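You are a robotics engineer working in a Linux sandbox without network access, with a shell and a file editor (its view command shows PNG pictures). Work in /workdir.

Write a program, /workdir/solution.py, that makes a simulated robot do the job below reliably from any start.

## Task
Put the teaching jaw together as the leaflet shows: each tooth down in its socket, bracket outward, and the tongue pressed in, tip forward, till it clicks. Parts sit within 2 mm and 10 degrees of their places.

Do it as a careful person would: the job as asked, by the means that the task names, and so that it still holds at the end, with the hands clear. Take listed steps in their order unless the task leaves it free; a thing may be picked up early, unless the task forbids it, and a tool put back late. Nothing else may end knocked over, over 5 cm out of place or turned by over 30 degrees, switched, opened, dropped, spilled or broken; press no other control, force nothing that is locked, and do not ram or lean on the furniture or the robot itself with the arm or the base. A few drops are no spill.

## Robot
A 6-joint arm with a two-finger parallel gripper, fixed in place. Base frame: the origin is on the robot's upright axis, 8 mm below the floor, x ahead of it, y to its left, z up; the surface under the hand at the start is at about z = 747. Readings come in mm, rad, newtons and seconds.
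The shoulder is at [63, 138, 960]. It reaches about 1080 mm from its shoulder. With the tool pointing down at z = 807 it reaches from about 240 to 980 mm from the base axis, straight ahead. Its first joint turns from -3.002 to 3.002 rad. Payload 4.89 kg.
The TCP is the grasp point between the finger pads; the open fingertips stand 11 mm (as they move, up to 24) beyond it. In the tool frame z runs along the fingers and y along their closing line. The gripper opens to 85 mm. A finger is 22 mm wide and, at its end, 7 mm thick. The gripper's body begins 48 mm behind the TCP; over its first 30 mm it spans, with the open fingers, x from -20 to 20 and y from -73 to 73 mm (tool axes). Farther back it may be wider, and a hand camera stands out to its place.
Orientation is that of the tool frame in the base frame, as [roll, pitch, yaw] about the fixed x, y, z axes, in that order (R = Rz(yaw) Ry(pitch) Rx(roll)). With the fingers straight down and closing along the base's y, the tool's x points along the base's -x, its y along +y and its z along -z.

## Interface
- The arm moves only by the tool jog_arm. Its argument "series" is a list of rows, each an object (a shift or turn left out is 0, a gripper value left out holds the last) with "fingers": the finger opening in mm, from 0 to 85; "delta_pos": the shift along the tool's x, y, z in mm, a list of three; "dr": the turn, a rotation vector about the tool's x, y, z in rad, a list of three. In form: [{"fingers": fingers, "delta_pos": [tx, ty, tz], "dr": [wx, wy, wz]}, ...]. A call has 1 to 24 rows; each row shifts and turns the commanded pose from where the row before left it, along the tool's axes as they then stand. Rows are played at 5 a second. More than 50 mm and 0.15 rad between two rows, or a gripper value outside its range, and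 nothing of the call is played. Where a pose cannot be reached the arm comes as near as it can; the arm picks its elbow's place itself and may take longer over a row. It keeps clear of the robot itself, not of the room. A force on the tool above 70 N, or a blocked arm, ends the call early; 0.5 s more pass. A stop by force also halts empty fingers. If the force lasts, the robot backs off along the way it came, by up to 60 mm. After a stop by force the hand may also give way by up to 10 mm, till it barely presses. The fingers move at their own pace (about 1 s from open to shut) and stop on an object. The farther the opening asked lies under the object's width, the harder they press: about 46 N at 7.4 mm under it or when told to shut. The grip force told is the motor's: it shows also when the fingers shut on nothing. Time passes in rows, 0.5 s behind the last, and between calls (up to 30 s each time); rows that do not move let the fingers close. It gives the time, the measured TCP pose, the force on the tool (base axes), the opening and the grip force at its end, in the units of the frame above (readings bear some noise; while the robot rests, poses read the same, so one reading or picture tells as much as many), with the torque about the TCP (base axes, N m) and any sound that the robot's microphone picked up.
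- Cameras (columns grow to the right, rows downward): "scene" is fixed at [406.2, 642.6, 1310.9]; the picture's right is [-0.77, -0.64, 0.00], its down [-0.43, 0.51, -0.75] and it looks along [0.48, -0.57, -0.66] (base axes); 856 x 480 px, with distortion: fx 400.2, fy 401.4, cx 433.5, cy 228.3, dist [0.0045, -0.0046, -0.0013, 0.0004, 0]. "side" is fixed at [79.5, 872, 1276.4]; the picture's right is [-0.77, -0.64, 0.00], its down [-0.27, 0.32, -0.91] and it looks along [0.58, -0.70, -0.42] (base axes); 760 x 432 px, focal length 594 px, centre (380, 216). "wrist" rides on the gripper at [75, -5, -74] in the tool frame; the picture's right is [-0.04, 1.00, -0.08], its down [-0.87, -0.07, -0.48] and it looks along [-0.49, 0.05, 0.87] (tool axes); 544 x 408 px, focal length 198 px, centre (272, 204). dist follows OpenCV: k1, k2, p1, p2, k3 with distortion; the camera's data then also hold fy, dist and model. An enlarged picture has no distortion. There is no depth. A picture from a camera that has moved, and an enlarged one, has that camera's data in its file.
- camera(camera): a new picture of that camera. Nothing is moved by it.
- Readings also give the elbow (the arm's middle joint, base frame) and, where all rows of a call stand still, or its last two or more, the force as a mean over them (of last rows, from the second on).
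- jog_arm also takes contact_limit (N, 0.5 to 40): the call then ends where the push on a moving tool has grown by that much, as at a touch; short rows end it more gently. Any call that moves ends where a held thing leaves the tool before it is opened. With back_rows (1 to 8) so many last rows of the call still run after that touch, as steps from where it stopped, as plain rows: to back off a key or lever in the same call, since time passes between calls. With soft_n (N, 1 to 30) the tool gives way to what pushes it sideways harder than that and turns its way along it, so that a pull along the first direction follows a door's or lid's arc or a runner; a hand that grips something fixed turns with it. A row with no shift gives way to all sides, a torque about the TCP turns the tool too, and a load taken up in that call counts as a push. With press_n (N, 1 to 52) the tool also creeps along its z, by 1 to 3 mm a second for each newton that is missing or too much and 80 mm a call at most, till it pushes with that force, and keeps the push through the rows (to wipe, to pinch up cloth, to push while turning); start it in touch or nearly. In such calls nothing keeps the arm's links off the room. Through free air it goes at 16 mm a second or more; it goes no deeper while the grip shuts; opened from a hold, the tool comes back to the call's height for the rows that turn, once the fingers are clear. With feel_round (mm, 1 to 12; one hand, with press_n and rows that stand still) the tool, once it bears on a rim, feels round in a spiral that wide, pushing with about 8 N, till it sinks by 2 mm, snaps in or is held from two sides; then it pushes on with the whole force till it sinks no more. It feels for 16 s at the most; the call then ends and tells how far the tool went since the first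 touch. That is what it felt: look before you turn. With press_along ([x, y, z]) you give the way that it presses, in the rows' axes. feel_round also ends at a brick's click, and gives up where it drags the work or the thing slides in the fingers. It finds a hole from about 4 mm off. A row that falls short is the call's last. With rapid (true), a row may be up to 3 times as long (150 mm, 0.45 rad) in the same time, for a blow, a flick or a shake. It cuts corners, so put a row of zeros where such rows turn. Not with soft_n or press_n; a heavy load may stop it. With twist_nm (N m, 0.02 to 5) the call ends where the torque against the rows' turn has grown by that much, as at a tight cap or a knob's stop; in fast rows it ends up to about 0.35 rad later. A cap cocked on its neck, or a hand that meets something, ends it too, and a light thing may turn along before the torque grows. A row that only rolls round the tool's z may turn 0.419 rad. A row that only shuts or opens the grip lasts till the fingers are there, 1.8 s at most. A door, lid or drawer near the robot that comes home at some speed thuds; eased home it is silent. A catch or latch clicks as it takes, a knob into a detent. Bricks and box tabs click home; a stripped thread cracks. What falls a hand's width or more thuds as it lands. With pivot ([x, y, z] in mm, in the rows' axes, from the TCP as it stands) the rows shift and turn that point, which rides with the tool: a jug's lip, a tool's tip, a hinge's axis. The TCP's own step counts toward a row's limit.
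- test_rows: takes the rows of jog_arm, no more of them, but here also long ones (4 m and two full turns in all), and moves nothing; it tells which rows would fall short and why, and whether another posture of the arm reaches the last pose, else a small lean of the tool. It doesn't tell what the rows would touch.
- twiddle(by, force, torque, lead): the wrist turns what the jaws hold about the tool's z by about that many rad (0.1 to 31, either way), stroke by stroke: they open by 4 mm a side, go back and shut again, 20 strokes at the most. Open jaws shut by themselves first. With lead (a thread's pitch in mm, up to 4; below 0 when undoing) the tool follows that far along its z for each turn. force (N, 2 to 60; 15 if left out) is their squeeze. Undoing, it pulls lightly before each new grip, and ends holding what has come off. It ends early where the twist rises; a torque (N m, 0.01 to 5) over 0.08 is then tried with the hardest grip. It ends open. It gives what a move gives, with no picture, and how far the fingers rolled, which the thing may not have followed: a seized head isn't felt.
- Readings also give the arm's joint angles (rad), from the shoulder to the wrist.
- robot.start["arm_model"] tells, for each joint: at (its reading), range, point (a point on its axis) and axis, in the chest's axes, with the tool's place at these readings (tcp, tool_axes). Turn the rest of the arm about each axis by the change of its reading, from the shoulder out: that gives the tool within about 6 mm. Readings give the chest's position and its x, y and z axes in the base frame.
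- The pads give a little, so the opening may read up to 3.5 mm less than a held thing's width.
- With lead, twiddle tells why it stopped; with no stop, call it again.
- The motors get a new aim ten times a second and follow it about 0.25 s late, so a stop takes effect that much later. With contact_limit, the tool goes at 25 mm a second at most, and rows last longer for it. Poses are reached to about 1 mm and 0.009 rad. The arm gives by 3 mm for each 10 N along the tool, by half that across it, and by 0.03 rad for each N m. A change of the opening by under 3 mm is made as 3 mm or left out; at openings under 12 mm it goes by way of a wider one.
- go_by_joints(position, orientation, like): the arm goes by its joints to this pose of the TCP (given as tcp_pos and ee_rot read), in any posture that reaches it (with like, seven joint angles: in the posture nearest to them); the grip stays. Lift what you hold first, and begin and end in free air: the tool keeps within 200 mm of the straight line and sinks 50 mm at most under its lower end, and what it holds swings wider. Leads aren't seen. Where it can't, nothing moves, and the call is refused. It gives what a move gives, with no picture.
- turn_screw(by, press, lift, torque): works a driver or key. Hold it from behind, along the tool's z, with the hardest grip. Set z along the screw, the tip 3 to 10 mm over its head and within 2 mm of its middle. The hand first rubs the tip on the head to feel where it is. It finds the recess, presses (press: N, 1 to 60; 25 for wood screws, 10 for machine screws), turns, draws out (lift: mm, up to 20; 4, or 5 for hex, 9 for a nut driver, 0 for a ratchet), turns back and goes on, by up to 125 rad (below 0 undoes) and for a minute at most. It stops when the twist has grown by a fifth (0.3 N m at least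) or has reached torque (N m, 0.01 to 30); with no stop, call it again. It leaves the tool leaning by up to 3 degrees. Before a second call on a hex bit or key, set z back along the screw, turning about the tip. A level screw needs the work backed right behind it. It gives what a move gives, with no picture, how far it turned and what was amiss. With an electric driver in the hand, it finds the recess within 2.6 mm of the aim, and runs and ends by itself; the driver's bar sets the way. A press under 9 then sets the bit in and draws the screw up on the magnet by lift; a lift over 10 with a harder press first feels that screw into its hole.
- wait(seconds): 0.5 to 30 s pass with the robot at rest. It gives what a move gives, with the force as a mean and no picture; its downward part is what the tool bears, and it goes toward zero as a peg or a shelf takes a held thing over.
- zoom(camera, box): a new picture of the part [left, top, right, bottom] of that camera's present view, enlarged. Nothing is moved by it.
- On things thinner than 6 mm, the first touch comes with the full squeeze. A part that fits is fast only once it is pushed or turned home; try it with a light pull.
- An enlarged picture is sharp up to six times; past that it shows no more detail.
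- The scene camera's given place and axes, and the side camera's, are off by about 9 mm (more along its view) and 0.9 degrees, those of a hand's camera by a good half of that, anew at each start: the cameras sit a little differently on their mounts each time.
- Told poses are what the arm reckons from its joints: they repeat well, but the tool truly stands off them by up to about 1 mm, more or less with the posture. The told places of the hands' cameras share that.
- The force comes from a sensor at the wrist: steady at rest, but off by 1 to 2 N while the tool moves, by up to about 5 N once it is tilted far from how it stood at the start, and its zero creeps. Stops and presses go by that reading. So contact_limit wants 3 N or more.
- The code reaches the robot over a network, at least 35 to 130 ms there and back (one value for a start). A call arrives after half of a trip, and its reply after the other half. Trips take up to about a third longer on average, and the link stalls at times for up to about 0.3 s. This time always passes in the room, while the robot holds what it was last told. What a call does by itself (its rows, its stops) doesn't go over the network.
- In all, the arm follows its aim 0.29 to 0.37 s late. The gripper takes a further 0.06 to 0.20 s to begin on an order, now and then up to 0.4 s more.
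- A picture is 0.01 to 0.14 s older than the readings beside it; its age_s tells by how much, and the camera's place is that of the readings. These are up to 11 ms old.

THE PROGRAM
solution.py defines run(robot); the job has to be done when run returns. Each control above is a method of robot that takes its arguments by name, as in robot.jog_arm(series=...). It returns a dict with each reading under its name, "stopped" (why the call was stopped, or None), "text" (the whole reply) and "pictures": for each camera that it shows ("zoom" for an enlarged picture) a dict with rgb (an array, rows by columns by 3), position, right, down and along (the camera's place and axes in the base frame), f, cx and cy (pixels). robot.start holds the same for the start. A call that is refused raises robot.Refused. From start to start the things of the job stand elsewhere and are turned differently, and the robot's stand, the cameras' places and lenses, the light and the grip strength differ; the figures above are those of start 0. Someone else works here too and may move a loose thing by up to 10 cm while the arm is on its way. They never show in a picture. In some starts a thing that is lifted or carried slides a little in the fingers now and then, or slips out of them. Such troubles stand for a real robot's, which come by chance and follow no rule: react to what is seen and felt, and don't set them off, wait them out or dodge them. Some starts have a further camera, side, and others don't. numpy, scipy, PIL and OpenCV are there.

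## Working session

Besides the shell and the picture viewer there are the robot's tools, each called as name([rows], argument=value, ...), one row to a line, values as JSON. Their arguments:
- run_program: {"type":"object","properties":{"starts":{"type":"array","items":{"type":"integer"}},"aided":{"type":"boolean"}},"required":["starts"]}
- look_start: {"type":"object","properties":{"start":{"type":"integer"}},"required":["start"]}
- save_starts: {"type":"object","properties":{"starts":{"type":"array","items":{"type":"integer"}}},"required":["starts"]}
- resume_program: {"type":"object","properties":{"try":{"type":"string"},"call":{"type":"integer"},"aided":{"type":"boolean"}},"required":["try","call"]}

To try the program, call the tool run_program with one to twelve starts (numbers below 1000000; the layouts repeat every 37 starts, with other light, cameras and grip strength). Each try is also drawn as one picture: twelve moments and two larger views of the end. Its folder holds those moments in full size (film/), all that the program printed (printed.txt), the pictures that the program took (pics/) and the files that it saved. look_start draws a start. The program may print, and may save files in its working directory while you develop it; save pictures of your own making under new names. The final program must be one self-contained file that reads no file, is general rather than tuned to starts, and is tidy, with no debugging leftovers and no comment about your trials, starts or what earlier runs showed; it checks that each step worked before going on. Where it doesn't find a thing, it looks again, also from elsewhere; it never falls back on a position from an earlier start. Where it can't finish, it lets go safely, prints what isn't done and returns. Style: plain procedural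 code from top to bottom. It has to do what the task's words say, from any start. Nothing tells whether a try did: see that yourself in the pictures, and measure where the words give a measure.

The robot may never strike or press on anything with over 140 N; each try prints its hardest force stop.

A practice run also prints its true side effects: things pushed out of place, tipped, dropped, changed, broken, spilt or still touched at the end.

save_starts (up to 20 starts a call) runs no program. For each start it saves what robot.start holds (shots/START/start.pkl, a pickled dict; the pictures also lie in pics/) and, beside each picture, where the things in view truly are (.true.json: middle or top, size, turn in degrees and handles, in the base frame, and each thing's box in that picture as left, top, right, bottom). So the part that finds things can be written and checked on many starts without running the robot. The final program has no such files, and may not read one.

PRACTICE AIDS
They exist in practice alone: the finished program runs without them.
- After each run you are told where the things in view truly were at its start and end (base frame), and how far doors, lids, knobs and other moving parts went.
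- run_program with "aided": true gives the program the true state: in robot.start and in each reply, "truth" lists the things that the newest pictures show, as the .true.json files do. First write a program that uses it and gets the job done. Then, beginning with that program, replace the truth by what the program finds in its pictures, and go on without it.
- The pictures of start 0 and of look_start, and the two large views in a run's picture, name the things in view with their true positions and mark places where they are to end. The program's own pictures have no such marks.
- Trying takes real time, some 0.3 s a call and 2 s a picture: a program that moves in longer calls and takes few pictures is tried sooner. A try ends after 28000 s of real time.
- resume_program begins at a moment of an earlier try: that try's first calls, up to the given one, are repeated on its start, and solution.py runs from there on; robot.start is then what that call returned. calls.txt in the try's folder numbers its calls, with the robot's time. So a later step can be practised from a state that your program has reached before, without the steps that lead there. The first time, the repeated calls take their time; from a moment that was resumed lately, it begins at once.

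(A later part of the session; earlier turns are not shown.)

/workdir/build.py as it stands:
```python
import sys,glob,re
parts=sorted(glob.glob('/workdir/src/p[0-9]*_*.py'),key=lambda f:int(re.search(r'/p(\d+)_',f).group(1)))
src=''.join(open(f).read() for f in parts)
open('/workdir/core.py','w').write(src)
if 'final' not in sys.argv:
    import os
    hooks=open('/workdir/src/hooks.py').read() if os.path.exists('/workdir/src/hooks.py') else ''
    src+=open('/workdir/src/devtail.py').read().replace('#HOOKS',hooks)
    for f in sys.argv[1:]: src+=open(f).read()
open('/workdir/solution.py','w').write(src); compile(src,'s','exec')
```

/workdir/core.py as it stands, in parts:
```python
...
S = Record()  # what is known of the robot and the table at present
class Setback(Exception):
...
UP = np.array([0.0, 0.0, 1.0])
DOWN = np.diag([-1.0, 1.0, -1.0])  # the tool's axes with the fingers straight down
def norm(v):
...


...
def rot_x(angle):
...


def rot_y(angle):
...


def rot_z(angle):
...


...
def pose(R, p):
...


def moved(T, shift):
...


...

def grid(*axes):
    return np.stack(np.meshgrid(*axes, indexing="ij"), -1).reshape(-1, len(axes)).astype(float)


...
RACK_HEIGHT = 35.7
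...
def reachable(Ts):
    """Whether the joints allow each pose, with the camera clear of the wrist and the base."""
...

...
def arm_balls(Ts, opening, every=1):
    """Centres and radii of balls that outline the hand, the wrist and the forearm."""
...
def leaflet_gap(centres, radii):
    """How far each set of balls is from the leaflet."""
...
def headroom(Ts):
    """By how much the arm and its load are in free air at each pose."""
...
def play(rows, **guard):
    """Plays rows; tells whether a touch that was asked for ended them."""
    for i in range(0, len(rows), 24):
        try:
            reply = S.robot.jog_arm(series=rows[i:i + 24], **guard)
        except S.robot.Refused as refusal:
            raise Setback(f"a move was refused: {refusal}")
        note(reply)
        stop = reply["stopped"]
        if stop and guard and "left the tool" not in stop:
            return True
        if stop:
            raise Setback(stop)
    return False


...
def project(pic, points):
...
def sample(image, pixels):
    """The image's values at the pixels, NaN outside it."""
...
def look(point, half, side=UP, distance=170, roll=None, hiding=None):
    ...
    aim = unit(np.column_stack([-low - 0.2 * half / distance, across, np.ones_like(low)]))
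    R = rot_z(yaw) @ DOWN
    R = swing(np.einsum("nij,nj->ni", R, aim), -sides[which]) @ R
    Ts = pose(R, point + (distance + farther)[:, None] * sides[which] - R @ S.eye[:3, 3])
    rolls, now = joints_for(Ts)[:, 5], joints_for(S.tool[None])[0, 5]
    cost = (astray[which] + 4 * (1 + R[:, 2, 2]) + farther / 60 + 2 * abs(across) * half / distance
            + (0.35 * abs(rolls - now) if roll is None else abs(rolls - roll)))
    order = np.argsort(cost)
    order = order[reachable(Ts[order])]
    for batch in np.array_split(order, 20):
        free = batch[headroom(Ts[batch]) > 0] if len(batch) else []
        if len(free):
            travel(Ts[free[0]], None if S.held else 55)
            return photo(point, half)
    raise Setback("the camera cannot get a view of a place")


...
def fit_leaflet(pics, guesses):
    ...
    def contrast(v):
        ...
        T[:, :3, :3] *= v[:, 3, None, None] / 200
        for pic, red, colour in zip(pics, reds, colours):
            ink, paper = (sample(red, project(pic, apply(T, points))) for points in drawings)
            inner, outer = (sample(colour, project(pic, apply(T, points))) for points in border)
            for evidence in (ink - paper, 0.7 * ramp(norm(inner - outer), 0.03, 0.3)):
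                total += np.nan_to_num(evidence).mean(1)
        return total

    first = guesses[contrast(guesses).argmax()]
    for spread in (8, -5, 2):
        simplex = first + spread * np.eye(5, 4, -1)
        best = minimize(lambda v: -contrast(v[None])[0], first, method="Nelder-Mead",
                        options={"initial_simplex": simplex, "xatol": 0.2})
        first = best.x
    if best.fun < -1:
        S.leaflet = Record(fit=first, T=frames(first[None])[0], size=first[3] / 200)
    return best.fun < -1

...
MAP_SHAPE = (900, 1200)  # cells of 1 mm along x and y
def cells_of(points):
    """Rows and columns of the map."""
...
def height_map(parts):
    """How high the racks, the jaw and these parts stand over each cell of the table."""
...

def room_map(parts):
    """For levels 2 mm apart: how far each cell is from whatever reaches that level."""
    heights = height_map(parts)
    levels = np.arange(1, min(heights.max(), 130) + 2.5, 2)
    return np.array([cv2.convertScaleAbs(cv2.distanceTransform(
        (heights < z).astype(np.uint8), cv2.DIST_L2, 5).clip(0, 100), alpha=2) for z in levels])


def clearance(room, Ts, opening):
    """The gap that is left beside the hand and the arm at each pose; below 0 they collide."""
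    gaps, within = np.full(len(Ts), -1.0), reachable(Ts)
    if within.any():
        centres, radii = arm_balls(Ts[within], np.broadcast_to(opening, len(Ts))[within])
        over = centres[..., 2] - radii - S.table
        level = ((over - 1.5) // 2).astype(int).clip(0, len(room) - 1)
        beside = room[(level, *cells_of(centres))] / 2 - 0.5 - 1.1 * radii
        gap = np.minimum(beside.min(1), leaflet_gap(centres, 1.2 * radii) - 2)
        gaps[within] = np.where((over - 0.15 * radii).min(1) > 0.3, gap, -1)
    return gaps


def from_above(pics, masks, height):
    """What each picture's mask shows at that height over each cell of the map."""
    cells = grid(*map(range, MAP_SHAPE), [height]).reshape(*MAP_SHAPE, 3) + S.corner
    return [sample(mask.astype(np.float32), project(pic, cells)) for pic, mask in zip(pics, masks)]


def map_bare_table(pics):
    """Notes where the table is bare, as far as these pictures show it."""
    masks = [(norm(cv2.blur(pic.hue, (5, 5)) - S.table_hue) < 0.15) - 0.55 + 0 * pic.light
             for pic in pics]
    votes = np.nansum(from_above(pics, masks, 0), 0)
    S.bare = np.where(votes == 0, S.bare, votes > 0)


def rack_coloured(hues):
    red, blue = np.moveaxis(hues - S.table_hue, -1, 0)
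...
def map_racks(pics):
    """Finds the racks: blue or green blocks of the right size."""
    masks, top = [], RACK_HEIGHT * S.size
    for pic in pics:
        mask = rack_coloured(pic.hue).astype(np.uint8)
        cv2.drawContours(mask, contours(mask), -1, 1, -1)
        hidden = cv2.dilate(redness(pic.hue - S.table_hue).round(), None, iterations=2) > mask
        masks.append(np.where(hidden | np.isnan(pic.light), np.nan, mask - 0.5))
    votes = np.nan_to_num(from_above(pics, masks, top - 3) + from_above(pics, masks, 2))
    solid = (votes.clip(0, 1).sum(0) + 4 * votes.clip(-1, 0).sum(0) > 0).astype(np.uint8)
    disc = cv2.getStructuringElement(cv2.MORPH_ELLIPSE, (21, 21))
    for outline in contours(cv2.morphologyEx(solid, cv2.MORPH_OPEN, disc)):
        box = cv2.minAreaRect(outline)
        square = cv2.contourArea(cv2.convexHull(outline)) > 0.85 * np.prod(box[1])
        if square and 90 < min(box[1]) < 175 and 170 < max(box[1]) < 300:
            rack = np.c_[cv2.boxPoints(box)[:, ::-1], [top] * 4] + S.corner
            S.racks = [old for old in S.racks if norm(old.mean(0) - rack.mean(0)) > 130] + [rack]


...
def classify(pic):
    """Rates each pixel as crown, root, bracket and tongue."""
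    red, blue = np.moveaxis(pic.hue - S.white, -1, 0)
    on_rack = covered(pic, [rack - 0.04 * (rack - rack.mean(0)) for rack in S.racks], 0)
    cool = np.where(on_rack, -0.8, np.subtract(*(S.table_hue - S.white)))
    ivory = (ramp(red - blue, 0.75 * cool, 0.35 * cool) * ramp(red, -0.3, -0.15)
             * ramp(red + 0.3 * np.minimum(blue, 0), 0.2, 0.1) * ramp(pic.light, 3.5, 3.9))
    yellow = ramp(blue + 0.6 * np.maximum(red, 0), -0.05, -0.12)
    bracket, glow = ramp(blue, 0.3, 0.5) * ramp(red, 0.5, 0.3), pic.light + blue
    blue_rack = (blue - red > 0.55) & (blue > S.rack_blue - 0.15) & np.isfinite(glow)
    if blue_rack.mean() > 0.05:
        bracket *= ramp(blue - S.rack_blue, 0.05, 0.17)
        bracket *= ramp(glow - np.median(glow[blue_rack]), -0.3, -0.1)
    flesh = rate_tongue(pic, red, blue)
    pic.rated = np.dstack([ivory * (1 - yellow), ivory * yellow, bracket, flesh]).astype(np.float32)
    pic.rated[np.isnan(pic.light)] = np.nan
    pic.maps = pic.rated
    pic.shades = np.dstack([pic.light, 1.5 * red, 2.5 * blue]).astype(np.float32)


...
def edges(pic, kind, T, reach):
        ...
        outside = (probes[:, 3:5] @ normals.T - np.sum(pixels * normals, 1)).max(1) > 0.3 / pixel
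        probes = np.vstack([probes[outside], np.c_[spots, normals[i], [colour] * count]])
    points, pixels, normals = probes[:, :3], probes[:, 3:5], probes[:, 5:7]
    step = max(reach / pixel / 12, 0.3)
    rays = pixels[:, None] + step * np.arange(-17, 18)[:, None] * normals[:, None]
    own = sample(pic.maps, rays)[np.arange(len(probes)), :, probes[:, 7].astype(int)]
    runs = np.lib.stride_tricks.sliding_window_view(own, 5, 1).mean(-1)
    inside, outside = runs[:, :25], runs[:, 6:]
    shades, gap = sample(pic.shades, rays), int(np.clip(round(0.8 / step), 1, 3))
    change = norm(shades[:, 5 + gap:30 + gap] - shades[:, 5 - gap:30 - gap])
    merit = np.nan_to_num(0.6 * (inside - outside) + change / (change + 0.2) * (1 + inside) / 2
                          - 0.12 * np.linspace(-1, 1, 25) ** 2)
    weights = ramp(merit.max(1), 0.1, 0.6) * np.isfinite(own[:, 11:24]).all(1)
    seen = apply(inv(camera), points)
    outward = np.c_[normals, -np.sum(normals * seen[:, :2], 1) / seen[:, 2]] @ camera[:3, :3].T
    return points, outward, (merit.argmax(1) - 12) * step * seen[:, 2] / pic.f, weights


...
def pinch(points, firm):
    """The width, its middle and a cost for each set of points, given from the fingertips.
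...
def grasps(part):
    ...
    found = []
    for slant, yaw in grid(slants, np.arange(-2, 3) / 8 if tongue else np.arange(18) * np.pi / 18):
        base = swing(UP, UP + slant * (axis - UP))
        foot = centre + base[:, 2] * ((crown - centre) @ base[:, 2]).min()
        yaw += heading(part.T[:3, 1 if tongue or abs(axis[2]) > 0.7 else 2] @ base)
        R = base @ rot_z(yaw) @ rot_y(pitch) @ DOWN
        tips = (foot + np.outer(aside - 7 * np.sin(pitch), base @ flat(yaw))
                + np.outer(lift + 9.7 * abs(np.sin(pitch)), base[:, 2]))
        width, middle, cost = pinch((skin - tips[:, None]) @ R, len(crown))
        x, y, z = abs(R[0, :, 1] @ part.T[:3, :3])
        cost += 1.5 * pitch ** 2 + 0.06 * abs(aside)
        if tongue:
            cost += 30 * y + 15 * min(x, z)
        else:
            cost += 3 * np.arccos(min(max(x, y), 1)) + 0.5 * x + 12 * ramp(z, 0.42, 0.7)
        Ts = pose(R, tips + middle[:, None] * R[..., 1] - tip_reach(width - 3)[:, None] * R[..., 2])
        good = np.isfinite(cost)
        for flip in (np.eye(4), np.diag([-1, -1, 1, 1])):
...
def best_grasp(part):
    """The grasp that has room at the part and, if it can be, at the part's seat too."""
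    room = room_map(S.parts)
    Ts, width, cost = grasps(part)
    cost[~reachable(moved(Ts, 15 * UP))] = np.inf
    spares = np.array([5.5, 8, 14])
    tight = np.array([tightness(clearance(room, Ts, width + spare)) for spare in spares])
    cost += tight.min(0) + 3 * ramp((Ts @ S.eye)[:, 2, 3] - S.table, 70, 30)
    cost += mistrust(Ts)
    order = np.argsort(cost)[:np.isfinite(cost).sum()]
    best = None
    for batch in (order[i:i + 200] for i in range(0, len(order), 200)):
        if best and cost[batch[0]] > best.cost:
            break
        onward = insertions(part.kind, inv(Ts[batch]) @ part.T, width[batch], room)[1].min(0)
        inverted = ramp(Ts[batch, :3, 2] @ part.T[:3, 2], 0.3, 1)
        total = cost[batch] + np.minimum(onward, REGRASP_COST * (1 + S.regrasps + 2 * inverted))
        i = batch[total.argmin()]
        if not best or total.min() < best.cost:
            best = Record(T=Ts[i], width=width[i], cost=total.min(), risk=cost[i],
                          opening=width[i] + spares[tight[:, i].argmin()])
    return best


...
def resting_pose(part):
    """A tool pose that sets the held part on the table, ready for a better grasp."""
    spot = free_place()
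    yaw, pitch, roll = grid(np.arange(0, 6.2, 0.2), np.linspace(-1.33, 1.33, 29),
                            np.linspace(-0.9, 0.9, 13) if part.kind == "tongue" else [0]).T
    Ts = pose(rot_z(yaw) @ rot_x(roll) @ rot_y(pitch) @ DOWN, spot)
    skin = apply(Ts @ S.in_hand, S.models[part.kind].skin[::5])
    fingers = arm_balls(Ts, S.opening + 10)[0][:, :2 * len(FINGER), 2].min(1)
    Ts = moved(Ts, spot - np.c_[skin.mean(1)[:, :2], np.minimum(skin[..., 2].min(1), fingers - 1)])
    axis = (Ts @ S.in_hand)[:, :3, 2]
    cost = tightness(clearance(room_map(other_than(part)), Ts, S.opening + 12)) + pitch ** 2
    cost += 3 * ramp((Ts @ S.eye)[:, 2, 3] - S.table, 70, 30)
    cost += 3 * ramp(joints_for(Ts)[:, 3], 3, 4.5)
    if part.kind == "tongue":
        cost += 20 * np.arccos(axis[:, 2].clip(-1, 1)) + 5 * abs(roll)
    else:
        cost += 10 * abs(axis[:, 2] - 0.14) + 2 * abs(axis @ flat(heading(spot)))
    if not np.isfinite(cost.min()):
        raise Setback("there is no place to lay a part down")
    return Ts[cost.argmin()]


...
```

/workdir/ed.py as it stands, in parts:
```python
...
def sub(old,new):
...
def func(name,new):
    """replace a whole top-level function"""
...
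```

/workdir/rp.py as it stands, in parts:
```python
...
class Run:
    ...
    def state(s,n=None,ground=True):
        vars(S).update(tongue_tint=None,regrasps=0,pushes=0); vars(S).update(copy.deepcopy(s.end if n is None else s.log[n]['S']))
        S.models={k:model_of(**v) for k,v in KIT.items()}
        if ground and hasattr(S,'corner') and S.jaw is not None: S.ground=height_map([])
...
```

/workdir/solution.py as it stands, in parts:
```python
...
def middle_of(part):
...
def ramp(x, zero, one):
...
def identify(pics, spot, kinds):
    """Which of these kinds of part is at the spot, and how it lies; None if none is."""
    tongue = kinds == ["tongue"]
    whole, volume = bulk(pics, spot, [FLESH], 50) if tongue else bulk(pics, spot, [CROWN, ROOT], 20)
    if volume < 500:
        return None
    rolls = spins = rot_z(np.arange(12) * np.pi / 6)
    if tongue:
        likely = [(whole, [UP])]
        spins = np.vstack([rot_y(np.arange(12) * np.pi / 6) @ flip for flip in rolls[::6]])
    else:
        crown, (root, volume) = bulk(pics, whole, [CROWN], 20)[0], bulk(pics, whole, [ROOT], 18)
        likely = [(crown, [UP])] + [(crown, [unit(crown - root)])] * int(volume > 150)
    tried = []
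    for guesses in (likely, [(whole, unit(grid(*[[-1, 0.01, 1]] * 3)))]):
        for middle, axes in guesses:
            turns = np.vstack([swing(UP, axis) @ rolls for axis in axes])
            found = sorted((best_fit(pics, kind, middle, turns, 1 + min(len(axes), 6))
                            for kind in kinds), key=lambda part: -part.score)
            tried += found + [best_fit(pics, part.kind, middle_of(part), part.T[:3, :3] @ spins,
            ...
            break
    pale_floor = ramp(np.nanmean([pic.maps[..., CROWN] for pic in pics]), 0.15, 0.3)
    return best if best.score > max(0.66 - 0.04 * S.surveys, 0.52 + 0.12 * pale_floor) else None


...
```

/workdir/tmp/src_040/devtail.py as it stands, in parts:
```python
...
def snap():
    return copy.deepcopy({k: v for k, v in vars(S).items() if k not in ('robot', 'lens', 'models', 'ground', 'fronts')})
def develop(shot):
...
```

```bash
cd /workdir && python3 - <<'EOF'
from ed import *
sub('''    first = guesses[contrast(guesses).argmax()]
''','''    first = guesses[np.hstack([contrast(batch) for batch in batches(guesses, 1000)]).argmax()]
''')
sub('''def grid(*axes):''','''def batches(items, size):
    return [items[i:i + size] for i in range(0, len(items), size)]


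def grid(*axes):''')
sub('''    for i in range(0, len(rows), 24):
        try:
            reply = S.robot.jog_arm(series=rows[i:i + 24], **guard)''','''    for series in batches(rows, 24):
        try:
            reply = S.robot.jog_arm(series=series, **guard)''')
sub('''    for batch in (order[i:i + 200] for i in range(0, len(order), 200)):''','''    for batch in batches(order, 200):''')
sub('''    order = order[reachable(Ts[order])]
    for batch in np.array_split(order, 20):
        free = batch[headroom(Ts[batch]) > 0] if len(batch) else []
''','''    for batch in batches(order[reachable(Ts[order])], 500):
        free = batch[headroom(Ts[batch]) > 0]
''')
func('room_map','''
def room_map(parts):
    """For levels 2 mm apart: how far each cell is from whatever reaches that level."""
    heights = height_map(parts)
    levels = np.arange(1, min(heights.max(), 130) + 2.5, 2)
    room = np.empty((len(levels), *MAP_SHAPE), np.uint8)
    for level, z in enumerate(levels):
        distance = cv2.distanceTransform((heights < z).astype(np.uint8), cv2.DIST_L2, 5)
        room[level] = cv2.convertScaleAbs(distance.clip(0, 100), alpha=2)
    return room
''')
func('clearance','''
def clearance(room, Ts, opening):
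    """The gap that is left beside the hand and the arm at each pose; below 0 they collide."""
    gaps = np.full(len(Ts), -1.0)
    for batch in batches(np.flatnonzero(reachable(Ts)), 500):
        centres, radii = arm_balls(Ts[batch], np.broadcast_to(opening, len(Ts))[batch])
        over = centres[..., 2] - radii - S.table
        level = ((over - 1.5) // 2).astype(int).clip(0, len(room) - 1)
        beside = room[(level, *cells_of(centres))] / 2 - 0.5 - 1.1 * radii
        gap = np.minimum(beside.min(1), leaflet_gap(centres, 1.2 * radii) - 2)
        gaps[batch] = np.where((over - 0.15 * radii).min(1) > 0.3, gap, -1)
    return gaps
''')
func('from_above','''
def from_above(pic, votes, height):
    """The pixels' votes on each cell of the map at that height; 0 where there is none."""
    row, votes = grid([0], range(MAP_SHAPE[1]), [height]) + S.corner, np.float32(votes)
    return np.nan_to_num([sample(votes, project(pic, row + [x, 0, 0]))
                          for x in range(MAP_SHAPE[0])])
''')
func('map_bare_table','''
def map_bare_table(pics):
    """Notes where the table is bare, as far as these pictures show it."""
    votes = 0
    for pic in pics:
        bare = norm(cv2.blur(pic.hue, (5, 5)) - S.table_hue) < 0.15
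        votes += from_above(pic, bare - 0.55 + 0 * pic.light, 0)
    S.bare = np.where(votes == 0, S.bare, votes > 0)
''')
sub('''    masks, top = [], RACK_HEIGHT * S.size
''','''    votes, top = 0, RACK_HEIGHT * S.size
''')
sub('''        masks.append(np.where(hidden | np.isnan(pic.light), np.nan, mask - 0.5))
    votes = np.nan_to_num(from_above(pics, masks, top - 3) + from_above(pics, masks, 2))
    solid = (votes.clip(0, 1).sum(0) + 4 * votes.clip(-1, 0).sum(0) > 0).astype(np.uint8)
''','''        for z in (top - 3, 2):
            vote = from_above(pic, np.where(hidden | np.isnan(pic.light), np.nan, mask - 0.5), z)
            votes += np.minimum(vote, 4 * vote)
    solid = (votes > 0).astype(np.uint8)
''')
sub('''    pic.shades = np.dstack([pic.light, 1.5 * red, 2.5 * blue]).astype(np.float32)
''','')
sub('''    shades, gap = sample(pic.shades, rays), int(np.clip(round(0.8 / step), 1, 3))
''','''    shades = np.dstack([sample(pic.light, rays), sample(pic.hue, rays) * [1.5, 2.5]])
    gap = int(np.clip(round(0.8 / step), 1, 3))
''')
EOF
sed -i "s/'ground', 'fronts')})/'ground', 'fronts', 'bare')})/" src/devtail.py; sed -i "s/vars(S).update(tongue_tint=None,regrasps=0,pushes=0)/vars(S).update(tongue_tint=None,regrasps=0,pushes=0,bare=True)/" rp.py; grep -n shades src/*.py | cut -c1-120; python3 build.py; python3 q6.py
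```

```text
src/f_tmp.py:18:def shades(pic):
src/f_tmp.py:22:    light, red, blue = shades(pic)
src/p7_fit.py:91:    shades = np.dstack([sample(pic.light, rays), sample(pic.hue, rays) * [1.5, 2.5]])
src/p7_fit.py:93:    change = norm(shades[:, 5 + gap:30 + gap] - shades[:, 5 - gap:30 - gap])
import [92, 43, 49]
loaded [336, 282, 52]
spot 9 MB 0.0s [344, 290, 53]
match 24 MB 0.0s [361, 295, 54]
fitjaw 24 MB 3.4s [362, 295, 55]
bare 20 MB 0.5s [362, 297, 55]
665277
racks 24 MB 1.0s [362, 286, 56]
[874.71 397.38 779.12] [ 615.88 -109.53  779.12]
leaf 20 MB 1.2s [362, 288, 56]
leaf2 41 MB 2.0s [379, 292, 56]
[935.91 204.36 -20.4  213.01]
classify 75 MB 0.1s [422, 366, 56]
unexpl 28 MB 0.0s [426, 369, 57]
room 51 MB 0.3s [474, 416, 57]
look 21 MB 0.1s [474, 381, 57]
ident 6 MB 0.5s [474, 384, 57]
grasp tongue 169 MB 1.1s [605, 381, 58]
1.6049593171468608
grasp small molar 101 MB 1.8s [605, 384, 58]
1.0241567662792315
grasp incisor 169 MB 1.7s [605, 381, 58]
41.21809283023375
push 181 MB 20.3s [613, 388, 58]
-11.870849720343092
shove 55 MB 0.4s [613, 396, 58]
rest tongue 224 MB 0.7s [665, 427, 58]
[547.67 314.41 787.92]
rest incisor 55 MB 0.3s [665, 418, 58]
[538.06 326.81 772.69]
```

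```bash
cd /workdir && python3 - <<'EOF'
from ed import *
sub('''        width, middle, cost = pinch((skin - tips[:, None]) @ R, len(crown))
''','''        width, middle, cost = np.hstack([pinch((skin - tips[batch, None]) @ R[batch], len(crown))
                                         for batch in batches(np.arange(len(R)), 100)])
''')
sub('''    yaw, pitch, roll = grid(np.arange(0, 6.2, 0.2), np.linspace(-1.33, 1.33, 29),
                            np.linspace(-0.9, 0.9, 13) if part.kind == "tongue" else [0]).T
    Ts = pose(rot_z(yaw) @ rot_x(roll) @ rot_y(pitch) @ DOWN, spot)
''','''    pitch, roll = grid(np.linspace(-1.33, 1.33, 29),
                       np.linspace(-0.9, 0.9, 13) if part.kind == "tongue" else [0]).T
    Ts = pose(rot_x(roll) @ rot_y(pitch) @ DOWN, 0 * UP)
''')
sub('''    Ts = moved(Ts, spot - np.c_[skin.mean(1)[:, :2], np.minimum(skin[..., 2].min(1), fingers - 1)])
''','''    Ts = moved(Ts, -np.c_[skin.mean(1)[:, :2], np.minimum(skin[..., 2].min(1), fingers - 1)])
    Ts = np.vstack([pose(rot_z(yaw), spot) @ Ts for yaw in np.arange(0, 6.2, 0.2)])
    pitch, roll = np.resize(pitch, len(Ts)), np.resize(roll, len(Ts))
''')
EOF
python3 build.py; python3 q6.py | tail -14; python3 tmp/unused.py; awk 'length>100' core.py
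```

```text
ident 6 MB 0.6s [473, 384, 57]
grasp tongue 51 MB 1.0s [484, 391, 57]
1.6049593171468608
grasp small molar 52 MB 1.6s [484, 391, 57]
1.0241567662792315
grasp incisor 51 MB 1.3s [484, 391, 57]
41.21809283023375
push 99 MB 18.9s [531, 388, 57]
-11.870849720343092
shove 55 MB 0.4s [531, 400, 57]
rest tongue 56 MB 0.5s [531, 400, 57]
[541.3  308.61 787.92]
rest incisor 51 MB 0.3s [531, 400, 57]
[538.06 326.81 772.69]
unused _note
_jaw {'b', 'a'}
unused _tip
```

```bash
cd /workdir && cat summ.sh; for d in runs/051_*; do [ -f $d/dlog.txt ] && { echo "$d: $(grep -c '^survey' $d/dlog.txt) surveys; $(grep '^survey' $d/dlog.txt | grep -v 'lack \[0, 0, 0, 0, 0, 0\] racks 2' | cut -c8-55 | tr '\n' ';') press $(grep -c '^press' $d/dlog.txt) lay $(grep -c '^lay_down' $d/dlog.txt) push $(grep -c '^best_push' $d/dlog.txt) $(grep FINAL $d/dlog.txt | cut -c27-) minscore $(grep '^inspect' $d/dlog.txt | grep -o 'score [0-9.]*' | sort | head -1) maxmiss $(grep '^inspect' $d/dlog.txt | grep -o 'miss [0-9.inf]*' | sort | tail -1)"; }; done; sed -n 1,6p runs/051_start5191/dlog.txt | cut -c1-170
```

```text
#!/bin/bash
# summ.sh NNN
for d in $(ls -d runs/$1_start* | sort -V); do echo "== $d $(grep 'FINAL\|^cpu' $d/dlog.txt | tr '\n' ' ') laid $(grep -c '^lay_down' $d/dlog.txt) maxmiss $(grep '^inspect' $d/dlog.txt | head -n -2 | awk '{print $5}' | sort -g | tail -1)"; grep "best_push\|MOVED\| NO \|  ! \|FAILED\|^press.*False\|WRONG.*s$\|Error" $d/dlog.txt | cut -c1-${2:-110} | head -${3:-14}; done
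runs/051_start5041: 1 surveys;  press 1 lay 0 push 1 [1.6 5.6 2. ] minscore score 0.74 maxmiss miss 1.3
runs/051_start5048: 1 surveys;  press 1 lay 2 push 1 [1.3 3.  2. ] minscore score 0.71 maxmiss miss 1.4
runs/051_start5078: 4 surveys; c23 #10 lack [0, 1, 0, 0, 0, 0] racks 2 13.6s; press 1 lay 1 push 1 [1.7 5.5 0. ] minscore score 0.78 maxmiss miss 1.4
runs/051_start5083: 1 surveys;  press 1 lay 0 push 0 [1.6 3.5 2. ] minscore score 0.74 maxmiss miss 1.1
runs/051_start5111: 2 surveys;  press 1 lay 0 push 1 [1.2 3.1 5. ] minscore score 0.72 maxmiss miss 1.3
runs/051_start5144: 1 surveys;  press 1 lay 1 push 0 [1.2 4.4 2. ] minscore score 0.77 maxmiss miss 1.8
runs/051_start5178: 2 surveys; c23 #10 lack [0, 1, 0, 0, 0, 0] racks 2 23.7s; press 1 lay 0 push 0 [1.  5.1 0. ] minscore score 0.78 maxmiss miss 2.1
runs/051_start5182: 1 surveys;  press 1 lay 1 push 1 [1.8 3.1 2. ] minscore score 0.72 maxmiss miss 1.0
runs/051_start5191: 1 surveys;  press 1 lay 0 push 0 [1.5 3.5 3. ] minscore score 0.70 maxmiss miss 1.8
runs/051_start740012: 4 surveys;  press 1 lay 1 push 1 [1.9 3.4 0. ] minscore score 0.73 maxmiss miss 1.2
  ident #16 [715.6  32.2 780.2] tongue 0.94  d[-0.1 -0.3  0.3] tilt 0/0 yaw 0 0.2s
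  ident #19 [784.9 -29.2 745.8] premolar 0.87  d[ 0.2  0.2 -0. ] tilt 80/80  0.7s
  ident #22 [542.3 -21.8 745.8] canine 0.85  d[-0.4 -0.9  0.2] tilt 80/82  0.6s
  ident #25 [653.5  43.9 781.9] large molar 0.91  d[1.3 1.8 0.4] tilt 8/0 yaw -1 0.3s
  ident #28 [663.8 106.5 781. ] incisor 0.87  d[-0.2  0.5 -0. ] tilt 1/0 yaw 0 0.3s
  ident #31 [449.4 112.  745.5] incisor 0.82  d[-0.6  0.  -0.4] tilt 82/83  0.7s
```

```bash
cd /workdir && for s in 5078 5178; do awk '/^best_grasp/{exit} {print}' runs/051_start$s/dlog.txt | grep -v "premolar\|canine\|incisor\|tongue" | cut -c1-130; done; cat runs/051_*/dlog.txt | grep "ident" | grep -o "\(molar\|canine\|incisor\|tongue\) 0\.[0-9]*" | sort -k2 | head -8 | tr '\n' ';'; grep -h WRONG runs/051_*/dlog.txt | cut -c1-140 | head
```

```text
  ident #19 [ 584.  -136.1  743. ] None 0.0s
  ident #22 [538.1 -73.4 743.1] None 0.0s
  ident #31 [743.3 -50.1 778.4] large molar 0.93  d[-0.  -0.8 -0.8] tilt 5/0 yaw 0 0.3s
  ident #34 [682.8   9.6 778.4] small molar 0.93  d[-0.8  0.2 -0.2] tilt 0/0 yaw 0 0.3s
  ident #46 [491.2 341.3 742.3] None 0.0s
  ident #52 [710.8 389.6 776.9] small molar 0.92  d[ 0.2  0.3 -0.8] tilt 3/0 yaw 0 0.3s
  ident #67 [ 609.  -223.1  742.1] None 0.0s
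  ident #70 [ 538.6 -136.4  743.2] None 0.0s
  ident #73 [ 574.3 -100.4  743. ] None 0.0s
  ident #76 [529.2 -96.3 742. ] None 0.0s
survey c23 #10 lack [0, 1, 0, 0, 0, 0] racks 2 13.6s
  ident #86 [429.9 351.6 742.7] large molar 0.86  d[-0.8 -1.3 -0.3] tilt 76/76  1.4s
survey c167 #80 lack [0, 0, 0, 0, 0, 0] racks 2 4.5s
  ident #19 [872.6 -85.3 747.1] None 0.0s
  ident #22 [769.1 -30.5 781.6] large molar 0.93  d[-0.9  0.4  0. ] tilt 1/0 yaw 0 0.3s
  ident #28 [713.5  28.3 781.3] small molar 0.93  d[-0.2  1.  -0.3] tilt 2/0 yaw 0 0.3s
  ident #49 [509.7 425.1 748.2] large molar 0.65  d[-0.9 -0.4  0.1] tilt 0/0 yaw 0 2.8s
  ident #52 [510.  446.  747.1] large molar 0.67  d[-0.8 -0.4  0.1] tilt 0/0 yaw 0 3.0s
  ident #58 [681.7 493.1 781.4] small molar 0.92  d[-0.4  1.6 -0.2] tilt 5/0 yaw 0 0.3s
  ident #70 [ 802.9 -125.   748.4] None 0.0s
  ident #73 [ 863.3 -121.4  747.4] None 0.0s
  ident #76 [ 833.6 -116.7  747. ] None 0.0s
  ident #79 [653.9 756.1 748.4] None 0.0s
survey c23 #10 lack [0, 1, 0, 0, 0, 0] racks 2 23.7s
  ident #89 [439.   -6.8 748.8] None 0.0s
  ident #92 [525.5 412.4 748.3] large molar 0.91  d[-0.7 -0.5 -0.1] tilt 0/0 yaw 0 0.7s
survey c173 #83 lack [0, 0, 0, 0, 0, 0] racks 2 4.1s
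canine 0.64;molar 0.65;molar 0.67;molar 0.67;incisor 0.71;incisor 0.73;incisor 0.76;incisor 0.79;  ident #43 [572.7 387.  747.2] premolar 0.67 WRONG large molar d[ 4.1 -3.6 -0.8] tilt 7/0 yaw -153 2.9s
  ident #43 [716.9 471.8 781.8] canine 0.64 WRONG premolar d[ 5.7 -0.8 19.4] tilt 52/0 yaw -7 2.4s
```

```bash
cd /workdir && for f in $(grep -l WRONG runs/051_*/dlog.txt); do echo $f; awk '/^best_grasp/{exit} {print}' $f | tail -n +9 | cut -c1-120; done; cat o10.py | head -20
```

```text
runs/051_start5178/dlog.txt
  ident #40 [847.8 293.7 748.6] premolar 0.88  d[ 0.6  0.4 -0.1] tilt 79/80  0.7s
  ident #43 [572.7 387.  747.2] premolar 0.67 WRONG large molar d[ 4.1 -3.6 -0.8] tilt 7/0 yaw -153 2.9s
  ident #46 [658.1 419.1 747.4] incisor 0.81  d[-0.2  0.1 -0.6] tilt 82/83  0.8s
  ident #49 [509.7 425.1 748.2] large molar 0.65  d[-0.9 -0.4  0.1] tilt 0/0 yaw 0 2.8s
  ident #52 [510.  446.  747.1] large molar 0.67  d[-0.8 -0.4  0.1] tilt 0/0 yaw 0 3.0s
  ident #55 [733.1 469.9 780.1] premolar 0.89  d[ 1.2  0.5 -0.2] tilt 1/0 yaw 0 0.3s
  ident #58 [681.7 493.1 781.4] small molar 0.92  d[-0.4  1.6 -0.2] tilt 5/0 yaw 0 0.3s
  ident #61 [758.  520.4 781.3] canine 0.88  d[ 0.2 -0.7 -0.2] tilt 2/0 yaw 0 0.3s
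  ident #64 [707.8 544.7 780.6] premolar 0.90  d[ 0.5 -0.4 -0.1] tilt 4/0 yaw 0 0.3s
  ident #67 [837.9 617.2 747. ] incisor 0.83  d[-0.2  0.7 -0.3] tilt 82/83  1.4s
  ident #70 [ 802.9 -125.   748.4] None 0.0s
  ident #73 [ 863.3 -121.4  747.4] None 0.0s
  ident #76 [ 833.6 -116.7  747. ] None 0.0s
  ident #79 [653.9 756.1 748.4] None 0.0s
survey c23 #10 lack [0, 1, 0, 0, 0, 0] racks 2 23.7s
  ident #89 [439.   -6.8 748.8] None 0.0s
  ident #92 [525.5 412.4 748.3] large molar 0.91  d[-0.7 -0.5 -0.1] tilt 0/0 yaw 0 0.7s
survey c173 #83 lack [0, 0, 0, 0, 0, 0] racks 2 4.1s
runs/051_start5191/dlog.txt
  ident #40 [418.9 438.4 746.1] large molar 0.91  d[1.  0.7 0.5] tilt 1/0 yaw 0 0.7s
  ident #43 [716.9 471.8 781.8] canine 0.64 WRONG premolar d[ 5.7 -0.8 19.4] tilt 52/0 yaw -7 2.4s
  ident #46 [597.2 491.4 781.1] small molar 0.91  d[ 0.4  0.5 -0.1] tilt 1/0 yaw 0 0.3s
  ident #49 [584.1 554.2 781.8] premolar 0.90  d[1.1 0.  0. ] tilt 3/0 yaw 0 0.3s
  ident #52 [641.1 565.1 780.5] canine 0.86  d[-0.7  0.5 -0.2] tilt 1/0 yaw -1 0.3s
  ident #55 [653.5 504.5 780.8] premolar 0.89  d[ 2.2 -0.8  0. ] tilt 4/0 yaw 0 0.3s
  ident #58 [779.9 585.9 745.2] incisor 0.80  d[ 0.2  0.6 -0.5] tilt 82/83  0.8s
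  ident #61 [621.8 645.2 746.1] incisor 0.76  d[ 0.4  0.5 -0.7] tilt 82/83  0.7s
survey c24 #10 lack [0, 0, 0, 0, 0, 0] racks 2 16.3s
from rp import *
import core
ims=[]
for a in sys.argv[1:]:
    name,n=a.split(':'); n=int(n); r=Run(name)
    spot,kinds,idx,old=r.log[n]['ident']; r.state(idx[-1])
    ps=[r.pic(i) for i in idx]
    for p in ps: classify(p); blank(p,S.parts)
    tried=[]; bf=core.best_fit
    def spy(*a):
        q=bf(*a); tried.append(q); return q
    core.best_fit=spy; b=identify(ps,spot,kinds); core.best_fit=bf
    print(a)
    for q in sorted(tried,key=lambda q:-q.score)[:8]:
        t,d=terr(r.log[n]['truth'],q.kind,q.T); print('   ',q.kind,'%.2f r%.2f'%(q.score,rests(q.kind,q.T)),t['name'],d,int(np.degrees(np.arccos(q.T[2,2]))),t['tilt'])
    q=b or max(tried,key=lambda q:q.score)
    ims+= [draw(p,q.kind,q.T) for p in ps]+[mapim(p) for p in ps]
mont(ims,'tmp/a.png',6,260)
```

```bash
cd /workdir && python3 - <<'EOF'
from ed import *
sub('''    return best if best.score > max(0.66 - 0.04 * S.surveys, 0.52 + 0.12 * pale_floor) else None
''','''    off_centre = ramp(norm(middle_of(best) - spot), 35, 60)
    least = max(0.66 - 0.04 * S.surveys, 0.52 + 0.12 * pale_floor, 0.72 * off_centre)
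    return best if best.score > least else None
''')
EOF
python3 build.py final; cp -r src tmp/src_052; wc -l solution.py; grep -c "truth\|pickle" solution.py
```

```text
1738 solution.py
0
```

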